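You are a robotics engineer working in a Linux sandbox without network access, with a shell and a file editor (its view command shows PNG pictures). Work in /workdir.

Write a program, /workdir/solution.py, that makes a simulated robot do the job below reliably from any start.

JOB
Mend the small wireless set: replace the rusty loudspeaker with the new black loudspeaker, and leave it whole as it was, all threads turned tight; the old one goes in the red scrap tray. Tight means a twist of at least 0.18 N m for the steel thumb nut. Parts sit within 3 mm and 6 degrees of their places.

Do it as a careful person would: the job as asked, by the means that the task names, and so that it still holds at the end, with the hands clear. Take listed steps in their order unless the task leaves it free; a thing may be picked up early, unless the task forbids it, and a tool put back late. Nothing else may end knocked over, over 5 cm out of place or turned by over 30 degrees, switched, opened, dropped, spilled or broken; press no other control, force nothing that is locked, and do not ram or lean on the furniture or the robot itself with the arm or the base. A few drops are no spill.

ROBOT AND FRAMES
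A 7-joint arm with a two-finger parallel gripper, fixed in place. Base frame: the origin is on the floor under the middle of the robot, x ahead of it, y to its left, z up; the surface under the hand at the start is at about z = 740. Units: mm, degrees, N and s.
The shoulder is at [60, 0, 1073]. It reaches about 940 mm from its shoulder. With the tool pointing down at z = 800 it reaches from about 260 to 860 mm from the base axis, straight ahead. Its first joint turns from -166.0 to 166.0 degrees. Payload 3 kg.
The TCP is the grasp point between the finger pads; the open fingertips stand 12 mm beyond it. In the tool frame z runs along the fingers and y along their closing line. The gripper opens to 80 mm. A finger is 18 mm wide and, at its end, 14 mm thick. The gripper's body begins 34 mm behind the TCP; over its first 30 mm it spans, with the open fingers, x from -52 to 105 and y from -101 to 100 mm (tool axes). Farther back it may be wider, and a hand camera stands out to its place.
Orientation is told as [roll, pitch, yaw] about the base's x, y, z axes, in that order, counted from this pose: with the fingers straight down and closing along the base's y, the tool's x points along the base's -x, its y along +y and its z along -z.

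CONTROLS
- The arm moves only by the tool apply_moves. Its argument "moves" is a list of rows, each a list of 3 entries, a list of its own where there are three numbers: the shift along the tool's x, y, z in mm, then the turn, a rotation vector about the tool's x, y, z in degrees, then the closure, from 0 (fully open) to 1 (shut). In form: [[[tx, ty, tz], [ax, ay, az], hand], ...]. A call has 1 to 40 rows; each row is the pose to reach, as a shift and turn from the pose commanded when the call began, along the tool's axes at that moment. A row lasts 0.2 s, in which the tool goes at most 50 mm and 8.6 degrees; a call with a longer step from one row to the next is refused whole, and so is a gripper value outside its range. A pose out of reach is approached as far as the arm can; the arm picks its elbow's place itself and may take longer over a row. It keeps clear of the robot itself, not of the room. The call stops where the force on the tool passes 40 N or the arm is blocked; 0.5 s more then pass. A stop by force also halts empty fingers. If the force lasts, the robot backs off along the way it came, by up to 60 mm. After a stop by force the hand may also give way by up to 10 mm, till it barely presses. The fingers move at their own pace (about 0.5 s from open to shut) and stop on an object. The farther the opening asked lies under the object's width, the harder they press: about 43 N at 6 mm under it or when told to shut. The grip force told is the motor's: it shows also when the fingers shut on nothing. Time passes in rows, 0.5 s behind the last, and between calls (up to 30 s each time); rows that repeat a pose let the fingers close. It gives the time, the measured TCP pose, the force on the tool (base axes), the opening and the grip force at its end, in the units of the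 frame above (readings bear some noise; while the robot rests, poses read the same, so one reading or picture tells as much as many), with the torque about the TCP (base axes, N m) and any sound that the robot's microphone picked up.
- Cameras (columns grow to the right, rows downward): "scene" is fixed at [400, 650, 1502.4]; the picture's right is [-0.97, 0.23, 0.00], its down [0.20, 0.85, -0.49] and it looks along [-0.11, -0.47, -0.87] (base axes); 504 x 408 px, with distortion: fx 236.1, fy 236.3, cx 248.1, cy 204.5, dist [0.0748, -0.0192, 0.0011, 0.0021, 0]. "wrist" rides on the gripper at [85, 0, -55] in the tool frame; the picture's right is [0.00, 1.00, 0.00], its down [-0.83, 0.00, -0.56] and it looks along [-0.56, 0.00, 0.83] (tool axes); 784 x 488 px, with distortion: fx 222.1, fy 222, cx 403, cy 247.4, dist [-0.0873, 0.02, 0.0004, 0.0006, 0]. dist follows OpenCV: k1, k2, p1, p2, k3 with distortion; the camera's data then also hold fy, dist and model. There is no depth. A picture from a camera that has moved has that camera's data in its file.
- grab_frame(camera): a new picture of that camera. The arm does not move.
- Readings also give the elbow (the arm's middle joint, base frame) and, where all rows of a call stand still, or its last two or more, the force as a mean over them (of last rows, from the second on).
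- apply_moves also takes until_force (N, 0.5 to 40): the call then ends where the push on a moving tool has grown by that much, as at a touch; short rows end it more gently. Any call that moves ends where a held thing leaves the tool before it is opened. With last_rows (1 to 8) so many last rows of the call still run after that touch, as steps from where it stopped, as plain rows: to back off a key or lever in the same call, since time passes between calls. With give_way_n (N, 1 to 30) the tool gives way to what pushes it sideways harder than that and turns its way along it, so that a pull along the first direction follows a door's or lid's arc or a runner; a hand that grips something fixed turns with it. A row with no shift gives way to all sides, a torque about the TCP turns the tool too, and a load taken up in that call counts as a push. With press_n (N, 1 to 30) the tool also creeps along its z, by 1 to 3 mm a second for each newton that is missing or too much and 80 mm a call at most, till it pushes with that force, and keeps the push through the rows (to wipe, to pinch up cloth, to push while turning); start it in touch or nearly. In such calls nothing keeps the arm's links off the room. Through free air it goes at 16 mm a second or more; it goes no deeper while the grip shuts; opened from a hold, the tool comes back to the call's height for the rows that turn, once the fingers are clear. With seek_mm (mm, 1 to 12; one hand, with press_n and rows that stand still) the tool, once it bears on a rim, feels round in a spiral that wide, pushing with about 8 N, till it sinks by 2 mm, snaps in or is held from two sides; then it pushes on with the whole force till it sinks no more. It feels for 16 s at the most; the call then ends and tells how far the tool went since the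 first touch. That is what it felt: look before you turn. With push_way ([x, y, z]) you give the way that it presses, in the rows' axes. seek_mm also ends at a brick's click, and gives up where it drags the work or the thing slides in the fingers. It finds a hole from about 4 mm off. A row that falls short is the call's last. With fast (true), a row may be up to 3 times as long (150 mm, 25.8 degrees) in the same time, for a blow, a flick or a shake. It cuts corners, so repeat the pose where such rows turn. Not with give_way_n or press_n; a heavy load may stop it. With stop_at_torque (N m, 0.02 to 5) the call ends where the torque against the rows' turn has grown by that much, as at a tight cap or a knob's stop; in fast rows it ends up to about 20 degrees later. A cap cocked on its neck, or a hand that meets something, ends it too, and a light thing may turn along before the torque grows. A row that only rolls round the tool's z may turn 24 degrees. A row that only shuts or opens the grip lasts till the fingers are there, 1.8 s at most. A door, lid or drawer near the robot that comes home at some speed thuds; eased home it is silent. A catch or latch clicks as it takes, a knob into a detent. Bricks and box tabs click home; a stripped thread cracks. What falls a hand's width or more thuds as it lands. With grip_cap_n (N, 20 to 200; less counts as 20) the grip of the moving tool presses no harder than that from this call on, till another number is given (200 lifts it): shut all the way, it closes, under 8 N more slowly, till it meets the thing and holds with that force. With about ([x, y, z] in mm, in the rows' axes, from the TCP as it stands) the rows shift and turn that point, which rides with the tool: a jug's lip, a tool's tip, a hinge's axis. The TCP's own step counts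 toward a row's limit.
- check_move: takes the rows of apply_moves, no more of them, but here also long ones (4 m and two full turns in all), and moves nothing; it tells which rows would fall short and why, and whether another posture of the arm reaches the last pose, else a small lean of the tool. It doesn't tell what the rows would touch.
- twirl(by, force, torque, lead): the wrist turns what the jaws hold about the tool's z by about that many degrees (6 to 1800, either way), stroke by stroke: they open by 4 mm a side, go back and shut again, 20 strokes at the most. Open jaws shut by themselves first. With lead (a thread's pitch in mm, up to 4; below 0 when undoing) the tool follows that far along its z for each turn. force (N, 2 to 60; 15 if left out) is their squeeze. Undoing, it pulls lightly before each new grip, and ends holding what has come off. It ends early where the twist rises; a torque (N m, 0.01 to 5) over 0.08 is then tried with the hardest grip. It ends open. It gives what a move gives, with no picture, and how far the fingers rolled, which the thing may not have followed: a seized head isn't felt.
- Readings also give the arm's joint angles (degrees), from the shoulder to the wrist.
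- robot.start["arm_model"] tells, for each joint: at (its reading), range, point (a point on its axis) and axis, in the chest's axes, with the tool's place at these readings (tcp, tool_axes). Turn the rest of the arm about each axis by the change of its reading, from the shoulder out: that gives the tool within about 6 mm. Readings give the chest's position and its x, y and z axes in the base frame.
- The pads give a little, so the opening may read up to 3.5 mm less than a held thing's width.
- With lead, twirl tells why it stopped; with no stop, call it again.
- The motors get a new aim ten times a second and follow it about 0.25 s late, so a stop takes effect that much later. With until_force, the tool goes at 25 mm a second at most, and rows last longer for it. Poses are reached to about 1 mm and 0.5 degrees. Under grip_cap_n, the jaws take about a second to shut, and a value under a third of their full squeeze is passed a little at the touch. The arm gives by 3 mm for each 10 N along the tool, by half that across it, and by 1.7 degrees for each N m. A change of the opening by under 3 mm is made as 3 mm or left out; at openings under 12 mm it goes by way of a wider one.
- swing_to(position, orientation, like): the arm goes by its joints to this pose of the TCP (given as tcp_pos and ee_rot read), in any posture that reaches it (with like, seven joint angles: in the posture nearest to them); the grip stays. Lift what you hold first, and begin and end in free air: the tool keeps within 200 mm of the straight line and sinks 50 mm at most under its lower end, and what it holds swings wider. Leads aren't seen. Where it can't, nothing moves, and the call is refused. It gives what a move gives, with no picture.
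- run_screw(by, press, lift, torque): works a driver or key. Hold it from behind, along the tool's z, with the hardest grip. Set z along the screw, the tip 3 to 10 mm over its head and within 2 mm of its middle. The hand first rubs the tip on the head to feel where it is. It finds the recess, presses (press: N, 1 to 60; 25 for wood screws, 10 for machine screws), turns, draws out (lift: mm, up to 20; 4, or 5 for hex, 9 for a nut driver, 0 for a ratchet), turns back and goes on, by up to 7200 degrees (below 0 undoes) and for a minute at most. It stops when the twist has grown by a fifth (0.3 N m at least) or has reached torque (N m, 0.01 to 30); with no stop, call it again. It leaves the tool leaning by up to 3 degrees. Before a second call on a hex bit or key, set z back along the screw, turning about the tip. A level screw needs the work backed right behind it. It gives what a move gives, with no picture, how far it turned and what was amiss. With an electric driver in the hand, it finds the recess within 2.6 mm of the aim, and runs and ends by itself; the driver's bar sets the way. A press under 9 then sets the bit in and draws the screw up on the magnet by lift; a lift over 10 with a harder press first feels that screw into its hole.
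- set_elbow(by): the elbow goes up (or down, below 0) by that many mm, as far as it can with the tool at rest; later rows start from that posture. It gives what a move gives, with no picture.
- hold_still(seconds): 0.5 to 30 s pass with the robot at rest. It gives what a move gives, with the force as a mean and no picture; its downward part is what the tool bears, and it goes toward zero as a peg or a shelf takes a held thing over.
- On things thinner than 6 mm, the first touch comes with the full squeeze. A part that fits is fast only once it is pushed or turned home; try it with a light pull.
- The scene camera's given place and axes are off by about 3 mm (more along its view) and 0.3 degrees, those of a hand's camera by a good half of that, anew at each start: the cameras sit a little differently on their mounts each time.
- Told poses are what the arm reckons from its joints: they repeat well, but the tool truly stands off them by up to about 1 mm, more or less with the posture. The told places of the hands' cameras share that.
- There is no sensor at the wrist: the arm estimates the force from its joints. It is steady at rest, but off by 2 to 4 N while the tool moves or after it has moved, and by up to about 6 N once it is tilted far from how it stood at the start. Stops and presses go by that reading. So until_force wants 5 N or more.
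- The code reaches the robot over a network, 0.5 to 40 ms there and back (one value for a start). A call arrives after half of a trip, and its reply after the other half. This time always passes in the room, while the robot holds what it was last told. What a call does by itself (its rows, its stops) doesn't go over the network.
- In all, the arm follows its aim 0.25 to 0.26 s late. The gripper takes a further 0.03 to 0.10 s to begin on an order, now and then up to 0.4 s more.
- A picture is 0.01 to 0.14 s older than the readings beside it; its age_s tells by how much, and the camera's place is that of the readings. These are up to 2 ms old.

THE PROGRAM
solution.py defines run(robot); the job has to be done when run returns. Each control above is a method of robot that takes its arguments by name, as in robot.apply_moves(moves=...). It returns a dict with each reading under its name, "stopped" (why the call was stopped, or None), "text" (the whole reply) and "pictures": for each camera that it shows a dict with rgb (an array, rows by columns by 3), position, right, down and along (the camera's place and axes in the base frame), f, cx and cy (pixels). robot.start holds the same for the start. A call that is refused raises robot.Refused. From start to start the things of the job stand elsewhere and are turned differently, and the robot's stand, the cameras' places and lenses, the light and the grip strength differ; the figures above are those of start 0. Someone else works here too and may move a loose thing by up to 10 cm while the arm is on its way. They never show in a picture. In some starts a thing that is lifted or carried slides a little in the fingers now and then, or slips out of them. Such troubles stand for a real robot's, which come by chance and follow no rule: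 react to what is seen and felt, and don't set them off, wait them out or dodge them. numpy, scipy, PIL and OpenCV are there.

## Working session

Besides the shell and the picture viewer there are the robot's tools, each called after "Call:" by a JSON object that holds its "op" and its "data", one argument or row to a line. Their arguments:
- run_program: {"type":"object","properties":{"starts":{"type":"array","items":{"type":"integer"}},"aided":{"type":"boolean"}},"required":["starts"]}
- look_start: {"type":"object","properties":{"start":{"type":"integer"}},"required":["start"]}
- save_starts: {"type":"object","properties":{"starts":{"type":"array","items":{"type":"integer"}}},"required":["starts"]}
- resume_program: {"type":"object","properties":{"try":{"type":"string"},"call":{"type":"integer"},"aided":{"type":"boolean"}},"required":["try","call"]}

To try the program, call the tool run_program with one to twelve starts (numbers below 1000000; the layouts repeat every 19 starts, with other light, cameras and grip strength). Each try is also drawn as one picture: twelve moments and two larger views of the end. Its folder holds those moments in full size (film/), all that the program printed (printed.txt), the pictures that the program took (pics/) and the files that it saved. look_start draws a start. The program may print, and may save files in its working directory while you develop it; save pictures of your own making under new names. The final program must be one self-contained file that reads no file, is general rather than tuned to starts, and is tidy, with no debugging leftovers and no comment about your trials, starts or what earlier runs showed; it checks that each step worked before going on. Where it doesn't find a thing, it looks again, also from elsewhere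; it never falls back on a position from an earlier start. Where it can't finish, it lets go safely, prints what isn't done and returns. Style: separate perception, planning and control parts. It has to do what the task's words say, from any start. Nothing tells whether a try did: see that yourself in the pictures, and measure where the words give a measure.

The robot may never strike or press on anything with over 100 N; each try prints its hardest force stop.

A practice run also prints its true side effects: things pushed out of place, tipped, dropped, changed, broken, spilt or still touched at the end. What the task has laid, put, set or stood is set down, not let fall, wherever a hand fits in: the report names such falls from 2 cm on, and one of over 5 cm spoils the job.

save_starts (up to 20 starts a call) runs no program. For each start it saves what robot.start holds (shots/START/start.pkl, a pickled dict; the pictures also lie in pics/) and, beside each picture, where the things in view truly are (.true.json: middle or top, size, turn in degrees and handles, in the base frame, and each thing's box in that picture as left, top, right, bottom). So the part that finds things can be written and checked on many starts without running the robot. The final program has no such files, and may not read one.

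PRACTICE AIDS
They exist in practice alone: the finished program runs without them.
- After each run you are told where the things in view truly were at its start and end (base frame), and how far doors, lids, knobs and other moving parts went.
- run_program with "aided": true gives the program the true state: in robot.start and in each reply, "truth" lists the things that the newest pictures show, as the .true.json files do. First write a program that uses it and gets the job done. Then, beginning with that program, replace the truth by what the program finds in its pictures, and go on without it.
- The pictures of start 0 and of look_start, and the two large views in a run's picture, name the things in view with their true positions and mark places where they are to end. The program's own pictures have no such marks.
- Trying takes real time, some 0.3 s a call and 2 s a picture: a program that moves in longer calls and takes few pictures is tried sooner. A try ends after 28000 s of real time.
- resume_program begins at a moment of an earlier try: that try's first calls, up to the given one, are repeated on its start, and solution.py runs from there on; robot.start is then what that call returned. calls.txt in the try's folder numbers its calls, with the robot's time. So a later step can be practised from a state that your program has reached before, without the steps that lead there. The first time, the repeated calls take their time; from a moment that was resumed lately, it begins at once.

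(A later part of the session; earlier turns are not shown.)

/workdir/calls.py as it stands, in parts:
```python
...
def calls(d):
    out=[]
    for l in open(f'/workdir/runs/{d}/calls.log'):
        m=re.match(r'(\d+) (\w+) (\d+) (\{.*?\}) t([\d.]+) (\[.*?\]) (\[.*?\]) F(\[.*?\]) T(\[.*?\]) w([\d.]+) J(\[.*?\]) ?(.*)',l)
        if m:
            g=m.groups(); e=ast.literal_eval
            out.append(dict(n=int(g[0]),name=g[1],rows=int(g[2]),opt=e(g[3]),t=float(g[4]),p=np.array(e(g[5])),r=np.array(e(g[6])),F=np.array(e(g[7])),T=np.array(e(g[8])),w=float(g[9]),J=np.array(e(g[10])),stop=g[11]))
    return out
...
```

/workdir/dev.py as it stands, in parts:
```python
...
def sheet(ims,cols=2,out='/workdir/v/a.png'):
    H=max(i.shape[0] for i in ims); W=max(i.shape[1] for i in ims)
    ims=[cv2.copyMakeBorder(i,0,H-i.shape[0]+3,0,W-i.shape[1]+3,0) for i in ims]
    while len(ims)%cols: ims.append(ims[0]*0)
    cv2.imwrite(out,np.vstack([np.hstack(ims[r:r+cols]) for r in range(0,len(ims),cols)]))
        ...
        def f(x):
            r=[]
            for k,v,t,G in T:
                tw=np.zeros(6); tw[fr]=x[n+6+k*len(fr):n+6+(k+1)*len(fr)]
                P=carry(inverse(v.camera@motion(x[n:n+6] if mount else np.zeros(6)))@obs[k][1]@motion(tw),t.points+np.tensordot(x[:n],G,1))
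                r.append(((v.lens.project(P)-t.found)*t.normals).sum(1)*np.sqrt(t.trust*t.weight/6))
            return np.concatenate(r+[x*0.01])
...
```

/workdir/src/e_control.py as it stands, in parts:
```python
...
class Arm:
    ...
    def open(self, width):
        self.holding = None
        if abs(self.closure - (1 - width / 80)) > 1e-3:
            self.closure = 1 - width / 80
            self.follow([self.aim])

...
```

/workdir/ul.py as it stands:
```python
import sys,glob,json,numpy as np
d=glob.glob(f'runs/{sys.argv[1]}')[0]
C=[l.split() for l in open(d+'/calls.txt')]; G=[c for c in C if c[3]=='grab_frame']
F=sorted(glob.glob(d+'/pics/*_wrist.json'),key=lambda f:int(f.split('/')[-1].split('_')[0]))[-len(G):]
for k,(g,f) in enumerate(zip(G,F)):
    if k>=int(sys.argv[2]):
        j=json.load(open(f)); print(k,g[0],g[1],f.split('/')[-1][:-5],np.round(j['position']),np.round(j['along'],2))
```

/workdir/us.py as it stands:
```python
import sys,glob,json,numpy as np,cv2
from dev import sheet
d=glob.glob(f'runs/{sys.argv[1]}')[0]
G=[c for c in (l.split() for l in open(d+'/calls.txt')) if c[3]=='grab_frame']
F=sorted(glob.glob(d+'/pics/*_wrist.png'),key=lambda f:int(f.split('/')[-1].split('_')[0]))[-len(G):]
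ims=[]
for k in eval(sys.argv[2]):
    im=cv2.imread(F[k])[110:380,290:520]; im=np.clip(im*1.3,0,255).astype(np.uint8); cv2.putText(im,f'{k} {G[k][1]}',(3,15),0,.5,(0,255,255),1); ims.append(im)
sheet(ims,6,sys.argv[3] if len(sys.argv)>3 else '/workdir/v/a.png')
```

```bash
cd /workdir && sed -n '280,300p;345,375p' runs/048_start312/calls.txt | cut -c1-220; cat runs/048_start312/pics/392_wrist.json | head -40; sed -n 1,40p dev.py
```

```text
280 446.0 s apply_moves
281 446.0 s grab_frame
282 452.6 s apply_moves
283 452.6 s grab_frame
284 454.6 s apply_moves
285 459.7 s apply_moves
286 459.7 s grab_frame
287 461.0 s apply_moves
288 461.8 s apply_moves
289 464.0 s apply_moves
290 468.1 s apply_moves
291 469.5 s apply_moves
292 471.4 s apply_moves
293 471.4 s grab_frame
294 472.7 s apply_moves
295 473.4 s apply_moves
296 475.1 s swing_to
297 476.4 s apply_moves
298 476.4 s grab_frame
299 478.3 s apply_moves
300 478.4 s grab_frame
345 543.0 s apply_moves
346 543.9 s apply_moves
347 545.8 s apply_moves
348 545.8 s grab_frame
349 546.9 s apply_moves
350 547.6 s apply_moves
351 550.3 s swing_to
352 551.6 s apply_moves
353 551.6 s grab_frame
354 553.7 s apply_moves
355 553.7 s grab_frame
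356 556.0 s apply_moves
357 557.7 s apply_moves
358 558.7 s apply_moves
359 559.6 s apply_moves
360 559.6 s grab_frame
361 564.4 s apply_moves
362 564.5 s grab_frame
363 566.7 s apply_moves
364 566.8 s grab_frame
365 567.7 s apply_moves
366 568.5 s apply_moves
367 570.6 s apply_moves
368 573.4 s apply_moves
369 575.4 s apply_moves
370 576.1 s apply_moves
371 577.8 s apply_moves
372 577.9 s grab_frame
373 579.0 s apply_moves
374 579.7 s apply_moves
375 581.9 s swing_to
{"position": [627.4, 129.2, 999.9], "right": [-0.7619, -0.6476, 0.0056], "down": [-0.6349, 0.7486, 0.1911], "along": [-0.1279, 0.142, -0.9816], "f": 222.1, "cx": 403.0, "cy": 247.4, "fy": 222.0, "dist": [-0.0873, 0.02, 0.0004, 0.0006, 0], "model": "radial", "age_s": 0.02}import json,pickle,glob,sys,time
exec(''.join(open(f).read() for f in sorted(glob.glob('/workdir/src/[a-d]_*.py'))))
np.set_printoptions(suppress=True, precision=2, linewidth=200)
def loadpic(path):
    c=json.load(open(path[:-4]+'.json')); c['rgb']=cv2.imread(path)[...,::-1].copy(); return c
_st=pickle.load(open('/workdir/shots/14/start.pkl','rb'))
M14=inverse(tool_frame(_st['tcp_pos'],*_st['ee_rot'][::-1]))@camera_pose(_st['pictures']['wrist'])
def old(name,width=80,fix=np.zeros(6)):
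    r,n=name.split('/'); p=loadpic(f'/workdir/runs/{r}_start14/pics/{n}_wrist.png'); cam=camera_pose(p); tool=cam@inverse(M14)
    return View(p,cam@motion(fix),tool,[(hand_shape(width),tool)])
def draw(view,items,others=(),sc=2,crop=True,gain=1.3,pad=25,size=None):
    P=[]
    for shape,pose in items:
        t=Trace(view,shape,pose,1.5,others); px=view.project(carry(pose,t.points)); m=t.misses(view.lens,inverse(view.camera)@pose)
        P+=[(p,(0,255,0) if abs(e)<.7 and tr>.5 else (0,0,255)) for p,e,tr in zip(px,m,t.trust)]
    im=np.clip(view.image[...,::-1]*gain,0,255).astype(np.uint8); lo=np.zeros(2,int); hi=view.lens.size
    if crop and P:
        A=np.array([p for p,_ in P]); lo=np.maximum(A.min(0)-pad,0).astype(int); hi=np.minimum(A.max(0)+pad,hi).astype(int)
    if size: sc=min(size/(hi-lo))
    im=cv2.resize(im[lo[1]:hi[1],lo[0]:hi[0]],None,fx=sc,fy=sc,interpolation=cv2.INTER_CUBIC)
    for p,c in P: cv2.circle(im,tuple((((p-lo+.5)*sc-.5)*8).astype(int)),8,c,-1,cv2.LINE_AA,3)
    return im
def sheet(ims,cols=2,out='/workdir/v/a.png'):
    H=max(i.shape[0] for i in ims); W=max(i.shape[1] for i in ims)
    ims=[cv2.copyMakeBorder(i,0,H-i.shape[0]+3,0,W-i.shape[1]+3,0) for i in ims]
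    while len(ims)%cols: ims.append(ims[0]*0)
    cv2.imwrite(out,np.vstack([np.hstack(ims[r:r+cols]) for r in range(0,len(ims),cols)]))
def dims(make,D,keys,obs,spread=(5,5,0,0,0,5),it=4,mount=None):
    """obs: list of (views,pose,others). joint fit of dims and poses (and mount)."""
    D=dict(D); obs=[list(o) for o in obs]; spread=np.array(spread,float); fr=np.flatnonzero(spread)
    from scipy.optimize import least_squares
    fix=np.zeros(6)
    for reach in [5,3,2]+[1.5]*it:
        sh=make(D); T=[]
        for k,(views,pose,others) in enumerate(obs):
            for v in views:
                t=Trace(v,sh,pose,reach,others); eye=carry(inverse(pose),v.eye)
                G=[]
                for key in keys:
                    s2=make({**D,key:D[key]+1e-5}); hid=Shape.hides; Shape.hides=lambda s,e,p,g:np.zeros(len(p),bool)
```

```bash
cd /workdir && cat > inside.py <<'EOF'
import sys,glob,json,numpy as np,cv2
from dev import sheet
def tcp(j):
    a=np.array(j['along']); d=np.array(j['down'])
    x=-0.56*a-0.83*d; z=0.83*a-0.56*d
    return np.array(j['position'])-85*x+55*z
out={-5:[],-4:[]}
for d in sorted(glob.glob(f'runs/{sys.argv[1]}_start*')):
    G=[c for c in (l.split() for l in open(d+'/calls.txt')) if c[3]=='grab_frame']
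    F=sorted(glob.glob(d+'/pics/*_wrist.json'),key=lambda f:int(f.split('/')[-1].split('_')[0]))[-len(G):]
    J=[json.load(open(f)) for f in F]; T=np.array([tcp(j) for j in J]); c=T[-1,:2]
    over=np.linalg.norm(T[:,:2]-c,axis=1)<100
    leave=[k for k in range(len(T)-1) if over[k] and not over[k+1]]
    print(d[-3:],len(leave),leave)
    for i in out:
        k=leave[i]; j=J[k]; v=np.array([*c,800])-j['position']
        u=np.array([v@j['right'],v@j['down']])/(v@j['along'])*j['f']+(j['cx'],j['cy'])
        im=cv2.imread(F[k][:-4]+'png'); im=cv2.copyMakeBorder(im,200,200,200,200,0); x,y=(u+200).astype(int)
        a=np.clip(im[y-125:y+125,x-150:x+150]*1.5,0,255).astype(np.uint8); a=cv2.resize(a,None,fx=1.25,fy=1.25,interpolation=cv2.INTER_CUBIC)
        cv2.putText(a,f'{d[-3:]} #{k}',(3,18),0,.6,(0,255,255),2); out[i].append(a)
sheet(out[-5],4,f'/workdir/v/in{sys.argv[1]}_clamps.png'); sheet(out[-4],4,f'/workdir/v/in{sys.argv[1]}_shelf.png')
EOF
python3 inside.py 047; python3 inside.py 048
```

```text
300 14 [19, 44, 49, 55, 61, 66, 73, 83, 89, 95, 101, 110, 129, 147]
301 14 [19, 32, 37, 43, 49, 54, 60, 70, 76, 84, 90, 96, 114, 132]
302 14 [19, 32, 37, 43, 49, 54, 60, 70, 76, 82, 88, 94, 113, 134]
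303 14 [19, 33, 38, 44, 50, 55, 61, 71, 77, 83, 89, 95, 113, 132]
304 14 [19, 32, 37, 43, 49, 54, 60, 70, 78, 84, 90, 96, 114, 134]
305 14 [19, 32, 37, 43, 49, 54, 60, 70, 76, 82, 88, 97, 116, 135]
306 14 [19, 32, 37, 43, 49, 54, 60, 70, 76, 82, 88, 94, 113, 132]
307 14 [19, 44, 49, 54, 60, 65, 71, 81, 87, 93, 99, 109, 127, 148]
308 14 [19, 32, 37, 43, 49, 54, 60, 70, 76, 82, 88, 94, 112, 132]
309 14 [19, 32, 37, 43, 49, 54, 60, 70, 76, 82, 88, 94, 112, 130]
310 15 [19, 32, 36, 44, 50, 56, 61, 67, 77, 83, 89, 95, 101, 119, 139]
311 14 [19, 32, 37, 43, 49, 54, 60, 70, 76, 83, 89, 97, 115, 133]
312 15 [1, 19, 32, 37, 43, 49, 54, 60, 70, 76, 82, 88, 94, 114, 132]
313 14 [19, 32, 37, 43, 49, 54, 60, 70, 76, 82, 89, 95, 114, 132]
314 14 [19, 32, 37, 43, 49, 54, 60, 69, 75, 81, 87, 93, 111, 129]
315 14 [21, 34, 39, 45, 51, 56, 62, 72, 78, 84, 90, 96, 117, 135]
316 15 [1, 19, 33, 38, 44, 50, 55, 61, 71, 77, 83, 89, 95, 113, 132]
317 14 [19, 32, 37, 43, 49, 54, 60, 73, 79, 85, 91, 97, 117, 139]
318 15 [0, 19, 32, 37, 43, 49, 54, 60, 70, 76, 82, 88, 94, 112, 131]
319 14 [19, 32, 37, 43, 49, 54, 60, 70, 76, 82, 88, 94, 112, 131]
320 14 [19, 32, 37, 43, 49, 54, 60, 70, 78, 84, 90, 96, 115, 135]
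321 14 [19, 32, 37, 43, 49, 54, 60, 70, 76, 82, 88, 94, 112, 130]
322 14 [19, 32, 37, 43, 49, 54, 60, 70, 76, 82, 88, 94, 113, 132]
323 14 [19, 32, 38, 44, 50, 54, 60, 70, 81, 87, 93, 99, 117, 135]
```

View /workdir/v/in048_clamps.png

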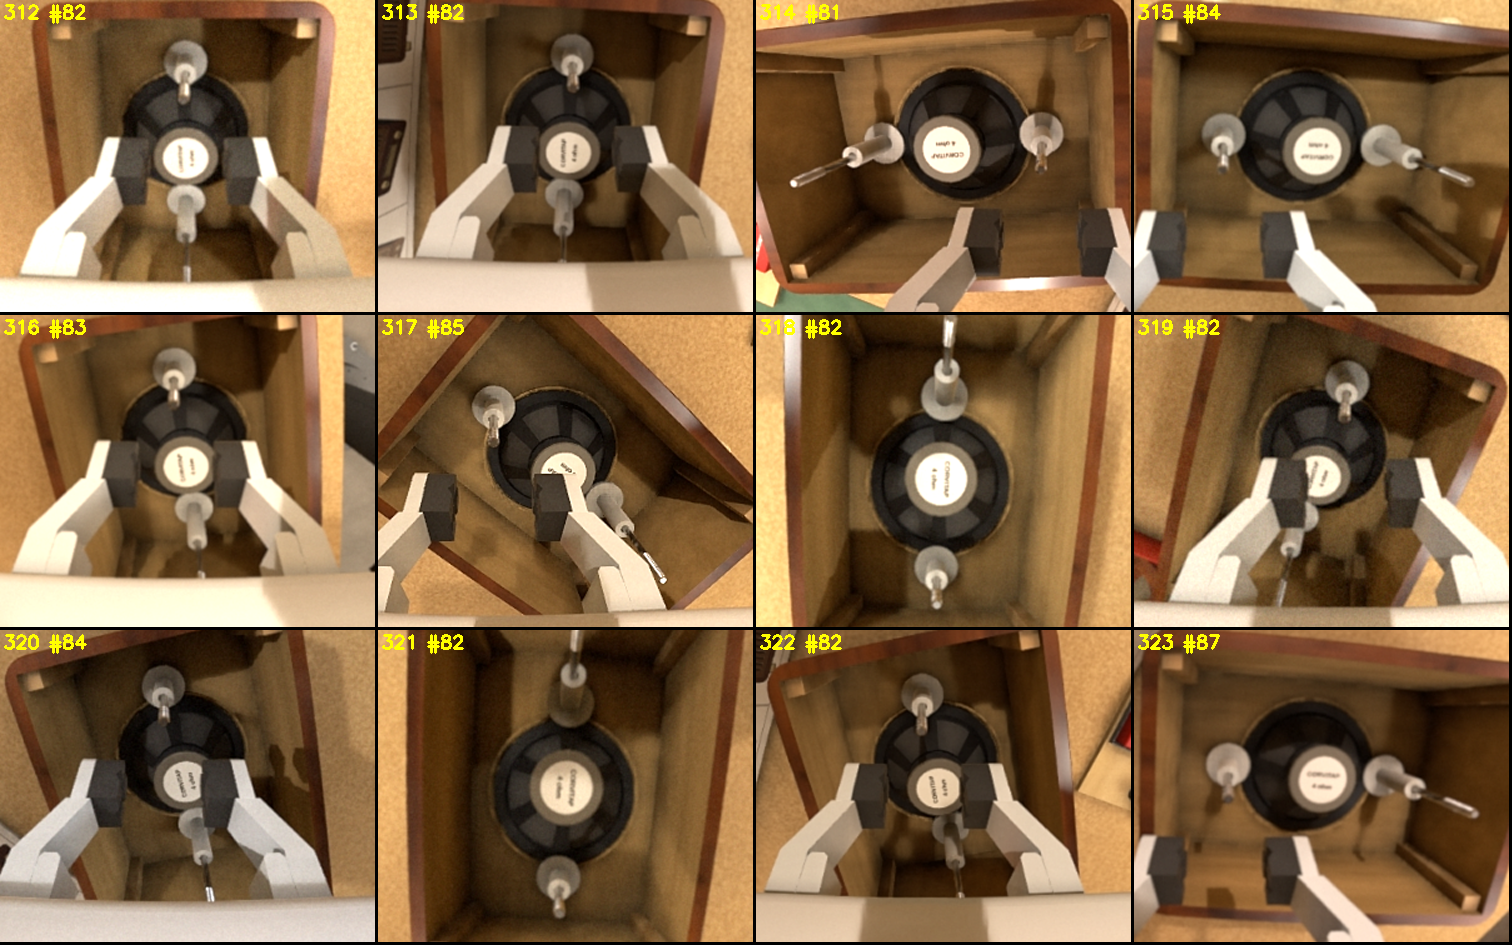

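View /workdir/v/in048_shelf.png

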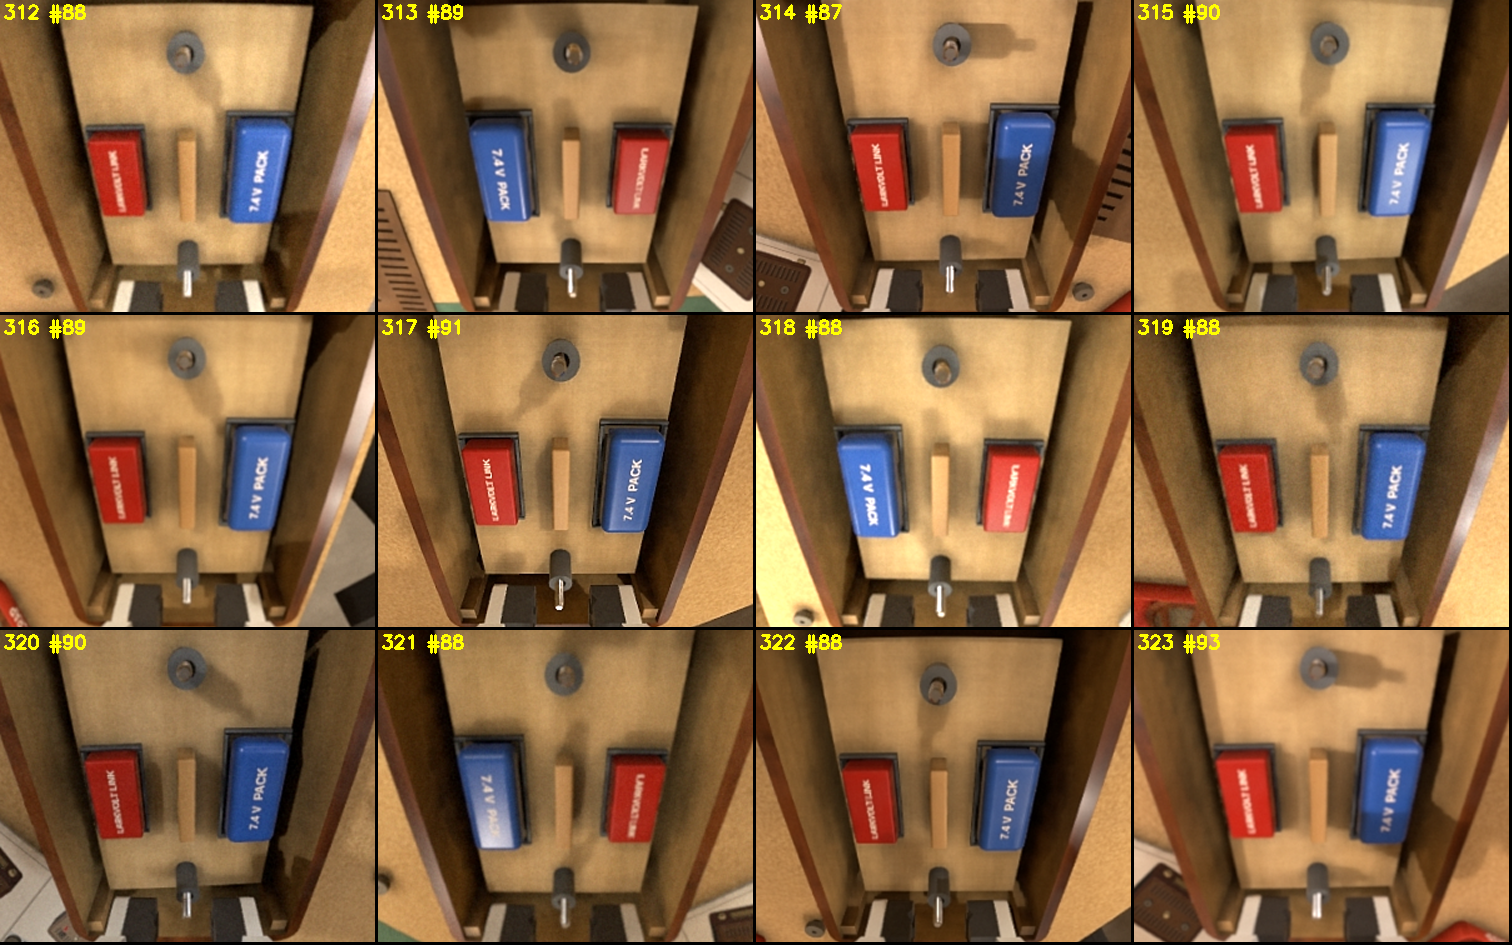

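View /workdir/v/in047_clamps.png

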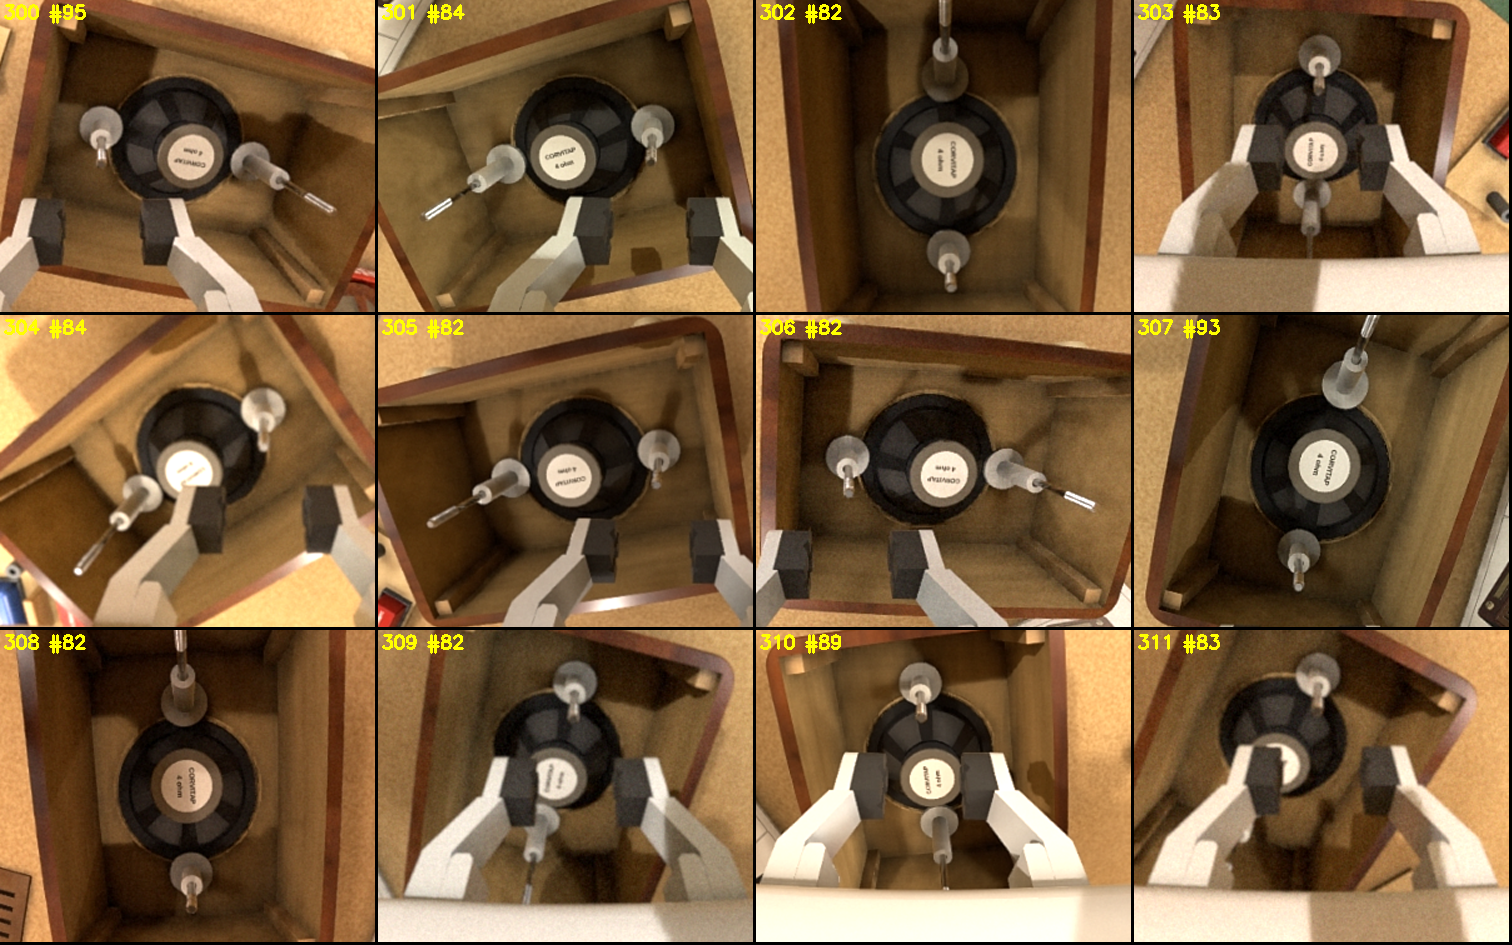

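View /workdir/v/in047_shelf.png

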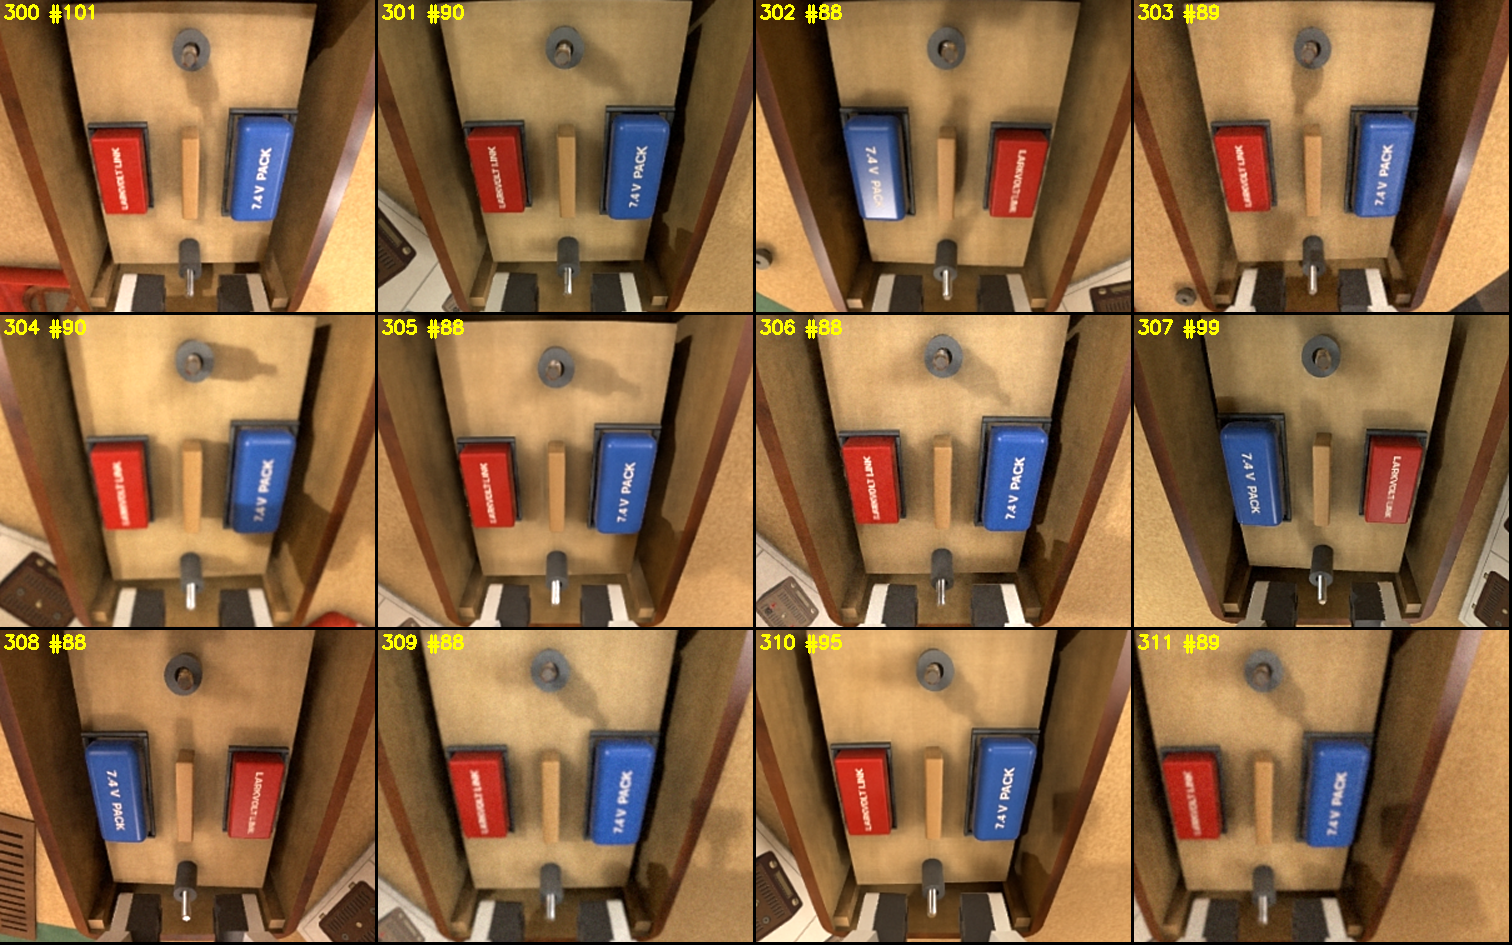

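```bash
cd /workdir && python3 us.py 047_start300 "range(19,49)" v/s300.png; python3 us.py 047_start307 "range(19,49)" v/s307.png; python3 us.py 047_start310 "range(30,48)" v/s310.png; python3 ul.py 047_start300 19 | head -30; echo; python3 ul.py 047_start307 19 | head -30; echo;  python3 ul.py 047_start310 30 | head -18
```

```text
19 88 140.7 108_wrist [509. 477. 938.] [-0.36 -0.43 -0.83]
20 90 145.1 111_wrist [219. 571. 854.] [-0.4  -0.4  -0.83]
21 95 152.8 116_wrist [220. 570. 890.] [-0.4  -0.4  -0.83]
22 98 157.3 120_wrist [ 546.  234. 1015.] [ 0.12  0.55 -0.83]
23 100 159.0 122_wrist [546. 234. 948.] [ 0.12  0.55 -0.83]
24 107 170.0 131_wrist [519. 389. 919.] [ 0.3  -0.48 -0.83]
25 113 181.1 138_wrist [521. 390. 919.] [ 0.28 -0.48 -0.83]
26 119 190.1 144_wrist [519. 388. 913.] [ 0.3  -0.47 -0.83]
27 125 200.9 151_wrist [519. 388. 913.] [ 0.3  -0.48 -0.83]
28 131 209.9 158_wrist [519. 388. 915.] [ 0.3  -0.47 -0.83]
29 137 219.4 165_wrist [519. 387. 916.] [ 0.3  -0.48 -0.83]
30 143 228.7 172_wrist [517. 386. 917.] [ 0.3  -0.47 -0.83]
31 149 237.7 178_wrist [519. 387. 916.] [ 0.3  -0.48 -0.83]
32 160 256.9 191_wrist [ 505.  277. 1025.] [ 0.28  0.18 -0.94]
33 163 260.0 194_wrist [ 544.  232. 1016.] [ 0.12  0.55 -0.83]
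34 165 261.7 196_wrist [543. 232. 955.] [ 0.12  0.55 -0.83]
35 172 272.4 204_wrist [519. 386. 924.] [ 0.29 -0.48 -0.83]
36 185 337.6 220_wrist [522. 387. 925.] [ 0.28 -0.48 -0.83]
37 191 346.7 227_wrist [521. 387. 924.] [ 0.28 -0.48 -0.83]
38 197 355.8 233_wrist [518. 386. 916.] [ 0.3  -0.47 -0.83]
39 203 364.9 239_wrist [518. 386. 917.] [ 0.3  -0.47 -0.83]
40 209 374.4 246_wrist [518. 385. 916.] [ 0.3  -0.47 -0.83]
41 215 383.6 252_wrist [518. 386. 916.] [ 0.3  -0.47 -0.83]
42 221 392.7 259_wrist [519. 386. 916.] [ 0.3  -0.47 -0.83]
43 227 401.8 265_wrist [518. 385. 916.] [ 0.3  -0.47 -0.83]
44 233 410.9 272_wrist [632. 362. 938.] [-0.46 -0.32 -0.83]
45 235 417.0 274_wrist [ 99. 493. 854.] [-0.    0.57 -0.82]
46 240 424.7 279_wrist [ 98. 493. 891.] [ 0.    0.57 -0.82]
47 243 427.9 282_wrist [ 453.  298. 1015.] [ 0.38  0.42 -0.82]
48 245 429.7 285_wrist [453. 299. 940.] [ 0.38  0.42 -0.82]

19 88 140.5 108_wrist [628. 535. 938.] [-0.39 -0.4  -0.83]
20 90 145.2 111_wrist [793. 106. 855.] [-0.55  0.15 -0.82]
21 95 153.3 117_wrist [793. 105. 890.] [-0.55  0.15 -0.82]
22 98 158.0 120_wrist [ 639.  279. 1016.] [ 0.13  0.55 -0.83]
23 100 159.6 122_wrist [639. 279. 948.] [ 0.13  0.55 -0.83]
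24 107 171.0 131_wrist [613. 433. 919.] [ 0.3  -0.48 -0.83]
25 113 180.3 138_wrist [616. 434. 919.] [ 0.29 -0.48 -0.83]
26 119 189.6 144_wrist [614. 433. 912.] [ 0.3  -0.48 -0.83]
27 125 199.0 151_wrist [613. 432. 914.] [ 0.3  -0.48 -0.83]
28 131 208.3 158_wrist [615. 433. 914.] [ 0.3  -0.48 -0.83]
29 137 218.9 165_wrist [613. 432. 915.] [ 0.3  -0.48 -0.83]
30 143 227.6 172_wrist [611. 431. 915.] [ 0.31 -0.47 -0.83]
31 149 236.6 178_wrist [612. 433. 916.] [ 0.3  -0.48 -0.83]
32 160 254.8 191_wrist [ 600.  325. 1025.] [ 0.28  0.17 -0.94]
33 163 257.8 194_wrist [ 637.  277. 1016.] [ 0.14  0.55 -0.83]
34 165 259.5 196_wrist [637. 278. 954.] [ 0.14  0.55 -0.83]
35 172 270.7 204_wrist [614. 432. 924.] [ 0.29 -0.48 -0.83]
36 185 334.9 220_wrist [615. 433. 924.] [ 0.29 -0.48 -0.83]
37 191 344.7 227_wrist [616. 432. 924.] [ 0.29 -0.48 -0.83]
38 197 354.0 233_wrist [614. 432. 917.] [ 0.29 -0.47 -0.83]
39 203 363.3 240_wrist [615. 431. 916.] [ 0.3  -0.47 -0.83]
40 209 373.3 246_wrist [614. 432. 917.] [ 0.29 -0.47 -0.83]
41 215 382.7 253_wrist [614. 432. 917.] [ 0.3  -0.47 -0.83]
42 221 392.1 259_wrist [613. 431. 917.] [ 0.3  -0.47 -0.83]
43 227 401.5 265_wrist [613. 431. 916.] [ 0.31 -0.47 -0.83]
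44 233 410.5 272_wrist [729. 408. 938.] [-0.46 -0.32 -0.83]
45 235 415.5 274_wrist [394. 540. 860.] [-0.43  0.38 -0.82]
46 240 423.7 279_wrist [393. 540. 895.] [-0.42  0.38 -0.82]
47 243 427.5 283_wrist [ 547.  364. 1016.] [ 0.44  0.35 -0.83]
48 245 429.2 285_wrist [548. 364. 941.] [ 0.44  0.35 -0.83]

30 143 221.5 172_wrist [784. 231. 916.] [ 0.09 -0.56 -0.83]
31 149 230.4 178_wrist [783. 231. 916.] [ 0.1  -0.55 -0.83]
32 156 241.7 186_wrist [879. 170. 947.] [-0.54 -0.16 -0.83]
33 163 252.6 194_wrist [ 594.  144. 1026.] [ 0.31  0.08 -0.95]
34 166 271.0 198_wrist [ 647.  145. 1015.] [ 0.56  0.07 -0.83]
35 168 280.1 200_wrist [647. 145. 940.] [ 0.56  0.07 -0.83]
36 173 294.8 206_wrist [648. 144. 938.] [ 0.56  0.07 -0.83]
37 175 298.4 208_wrist [466. 177. 854.] [ 0.55 -0.12 -0.83]
38 180 306.2 214_wrist [466. 176. 889.] [ 0.55 -0.12 -0.83]
39 183 310.1 217_wrist [ 692.  180. 1015.] [ 0.52  0.21 -0.83]
40 185 311.8 219_wrist [692. 180. 940.] [ 0.52  0.21 -0.83]
41 195 324.8 230_wrist [ 686.  188. 1025.] [ 0.32  0.09 -0.94]
42 198 327.2 233_wrist [ 691.  181. 1015.] [ 0.52  0.21 -0.83]
43 200 328.9 235_wrist [691. 181. 941.] [ 0.52  0.21 -0.83]
44 205 336.4 240_wrist [691. 181. 943.] [ 0.52  0.21 -0.83]
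45 207 340.4 243_wrist [ 614. -145.  859.] [ 0.43  0.37 -0.83]
46 212 348.4 248_wrist [ 615. -145.  895.] [ 0.43  0.37 -0.83]
47 217 354.7 253_wrist [ 695.  191. 1016.] [ 0.31  0.09 -0.95]
```

View /workdir/v/s300.png

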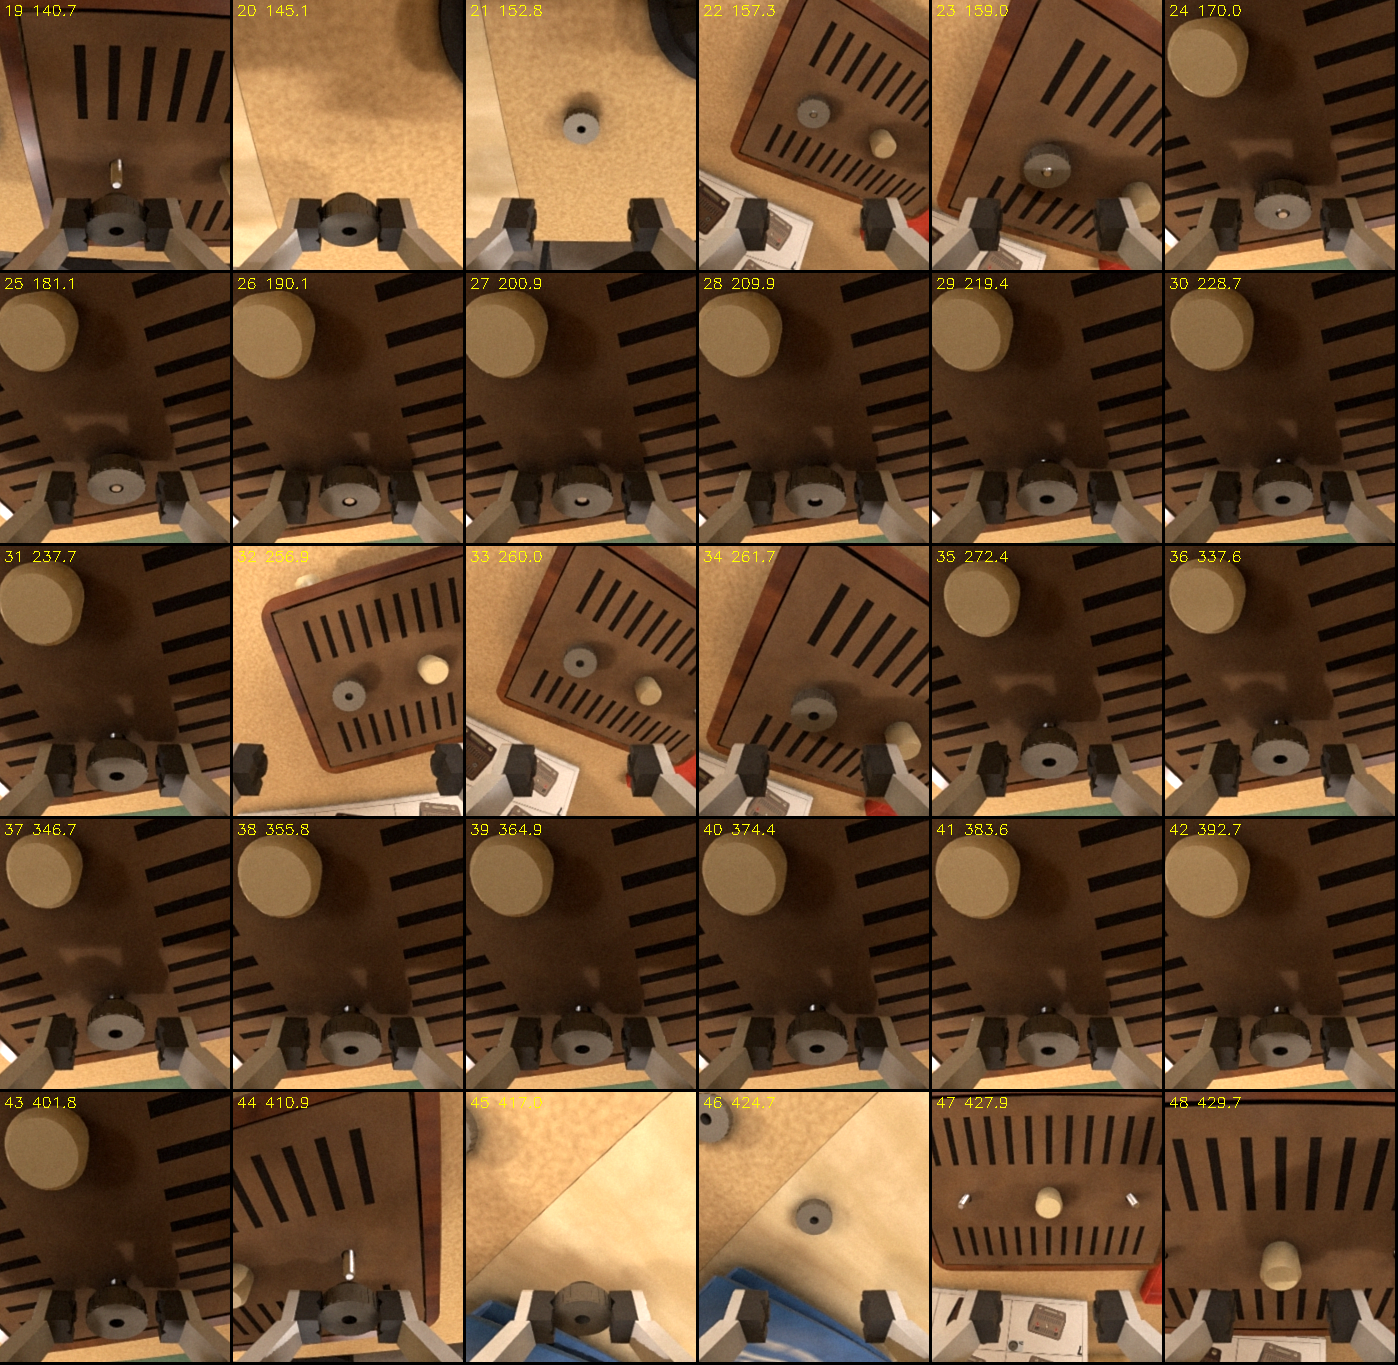

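View /workdir/v/s307.png

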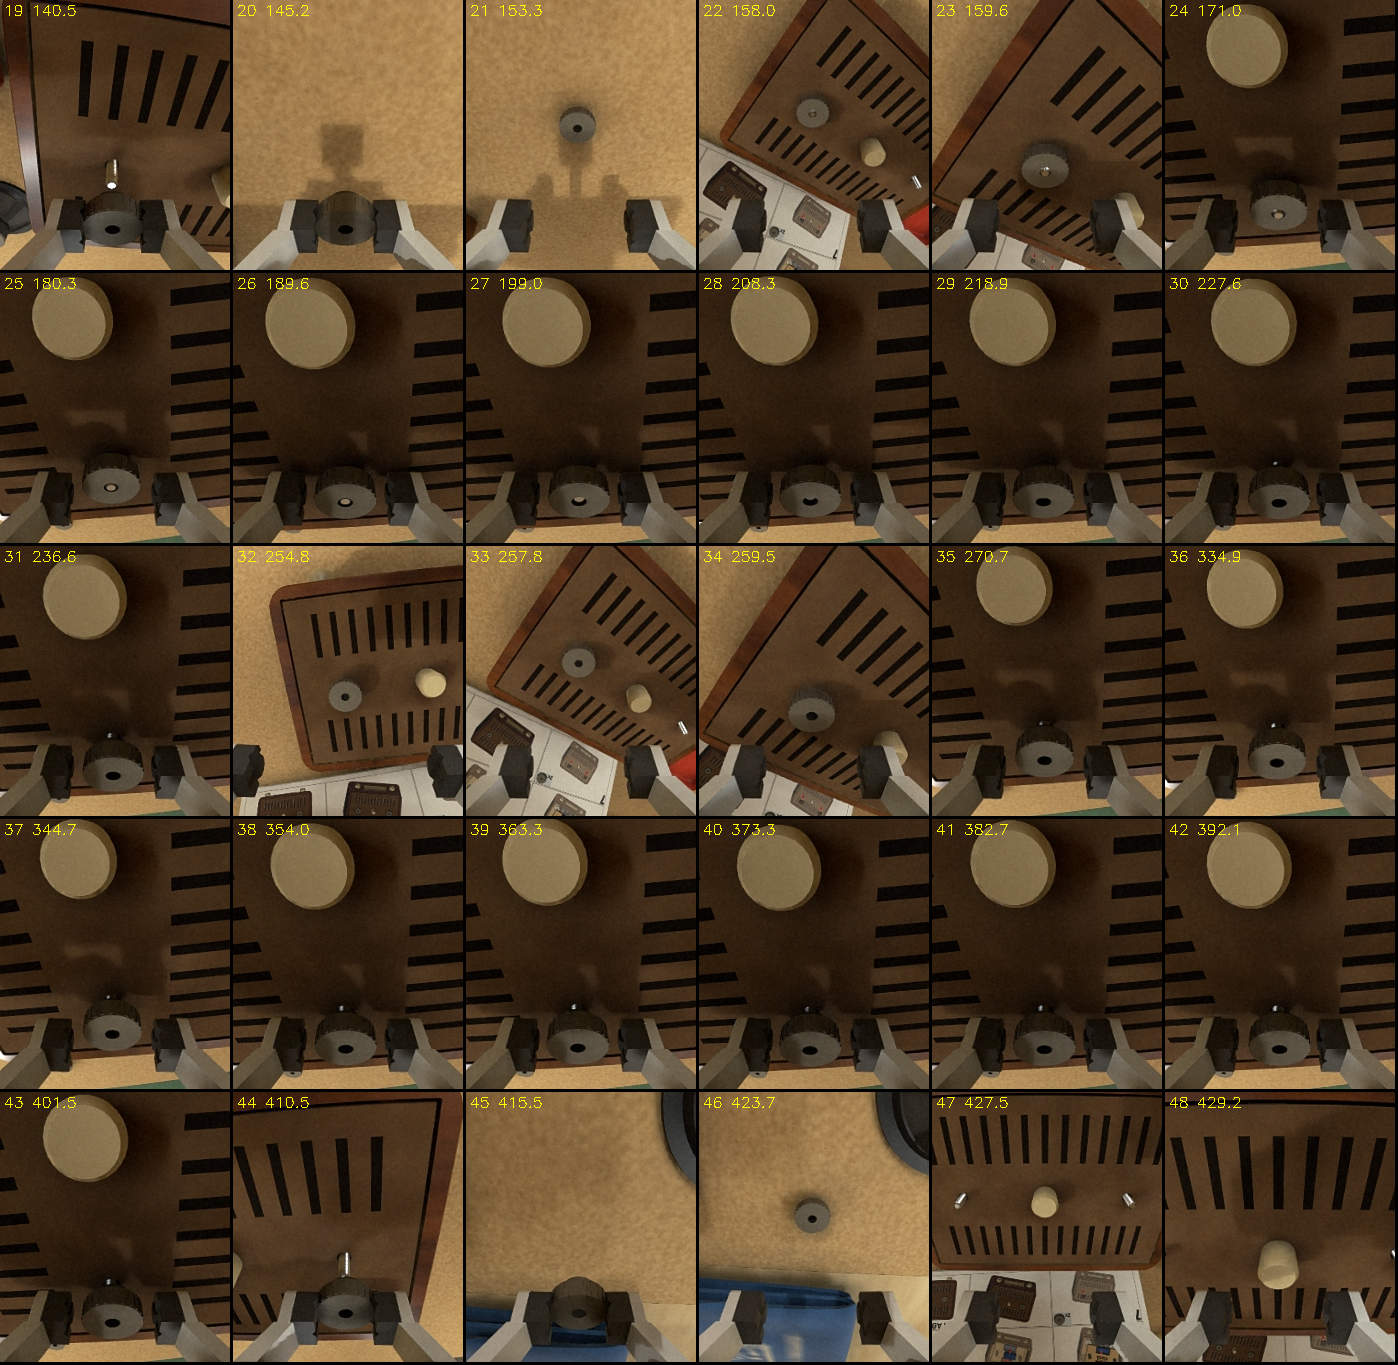

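View /workdir/v/s310.png

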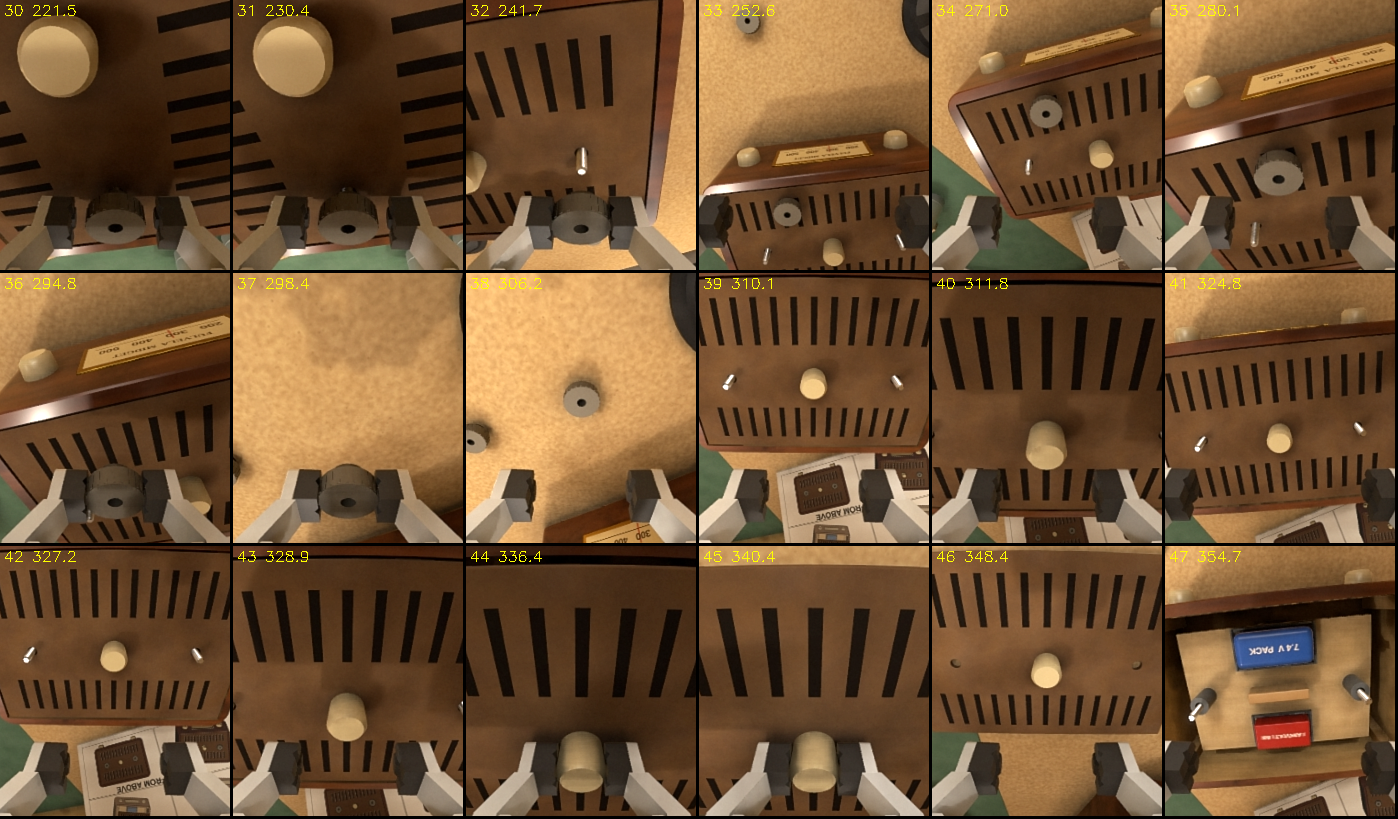

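```bash
cd /workdir && cat > multi.py <<'EOF'
import sys,glob,json,numpy as np,cv2
from dev import sheet
ims=[]
for spec in sys.argv[2:]:
    r,a,b=spec.split(':'); d=f'runs/{r[:3]}_start{r[4:]}'
    G=[c for c in (l.split() for l in open(d+'/calls.txt')) if c[3]=='grab_frame']
    F=sorted(glob.glob(d+'/pics/*_wrist.png'),key=lambda f:int(f.split('/')[-1].split('_')[0]))[-len(G):]
    for k in range(int(a),int(b)+1):
        im=np.clip(cv2.imread(F[k])[90:400,270:540]*1.3,0,255).astype(np.uint8); im=cv2.resize(im,None,fx=.7,fy=.7,interpolation=cv2.INTER_AREA)
        cv2.putText(im,f'{r[4:]} #{k} {G[k][1]}',(3,15),0,.5,(0,255,255),1); ims.append(im)
sheet(ims,8,sys.argv[1])
EOF
python3 multi.py v/m1.png 047_311:77:97 047_300:102:110 047_307:100:109
python3 multi.py v/m2.png 047_301:77:84 047_304:71:78 047_305:89:97 048_320:71:78 048_313:83:89
python3 multi.py v/m3.png 048_317:61:73 048_323:71:81 048_323:33:38 047_300:50:55 047_300:67:73
```

```text
(no output)
```

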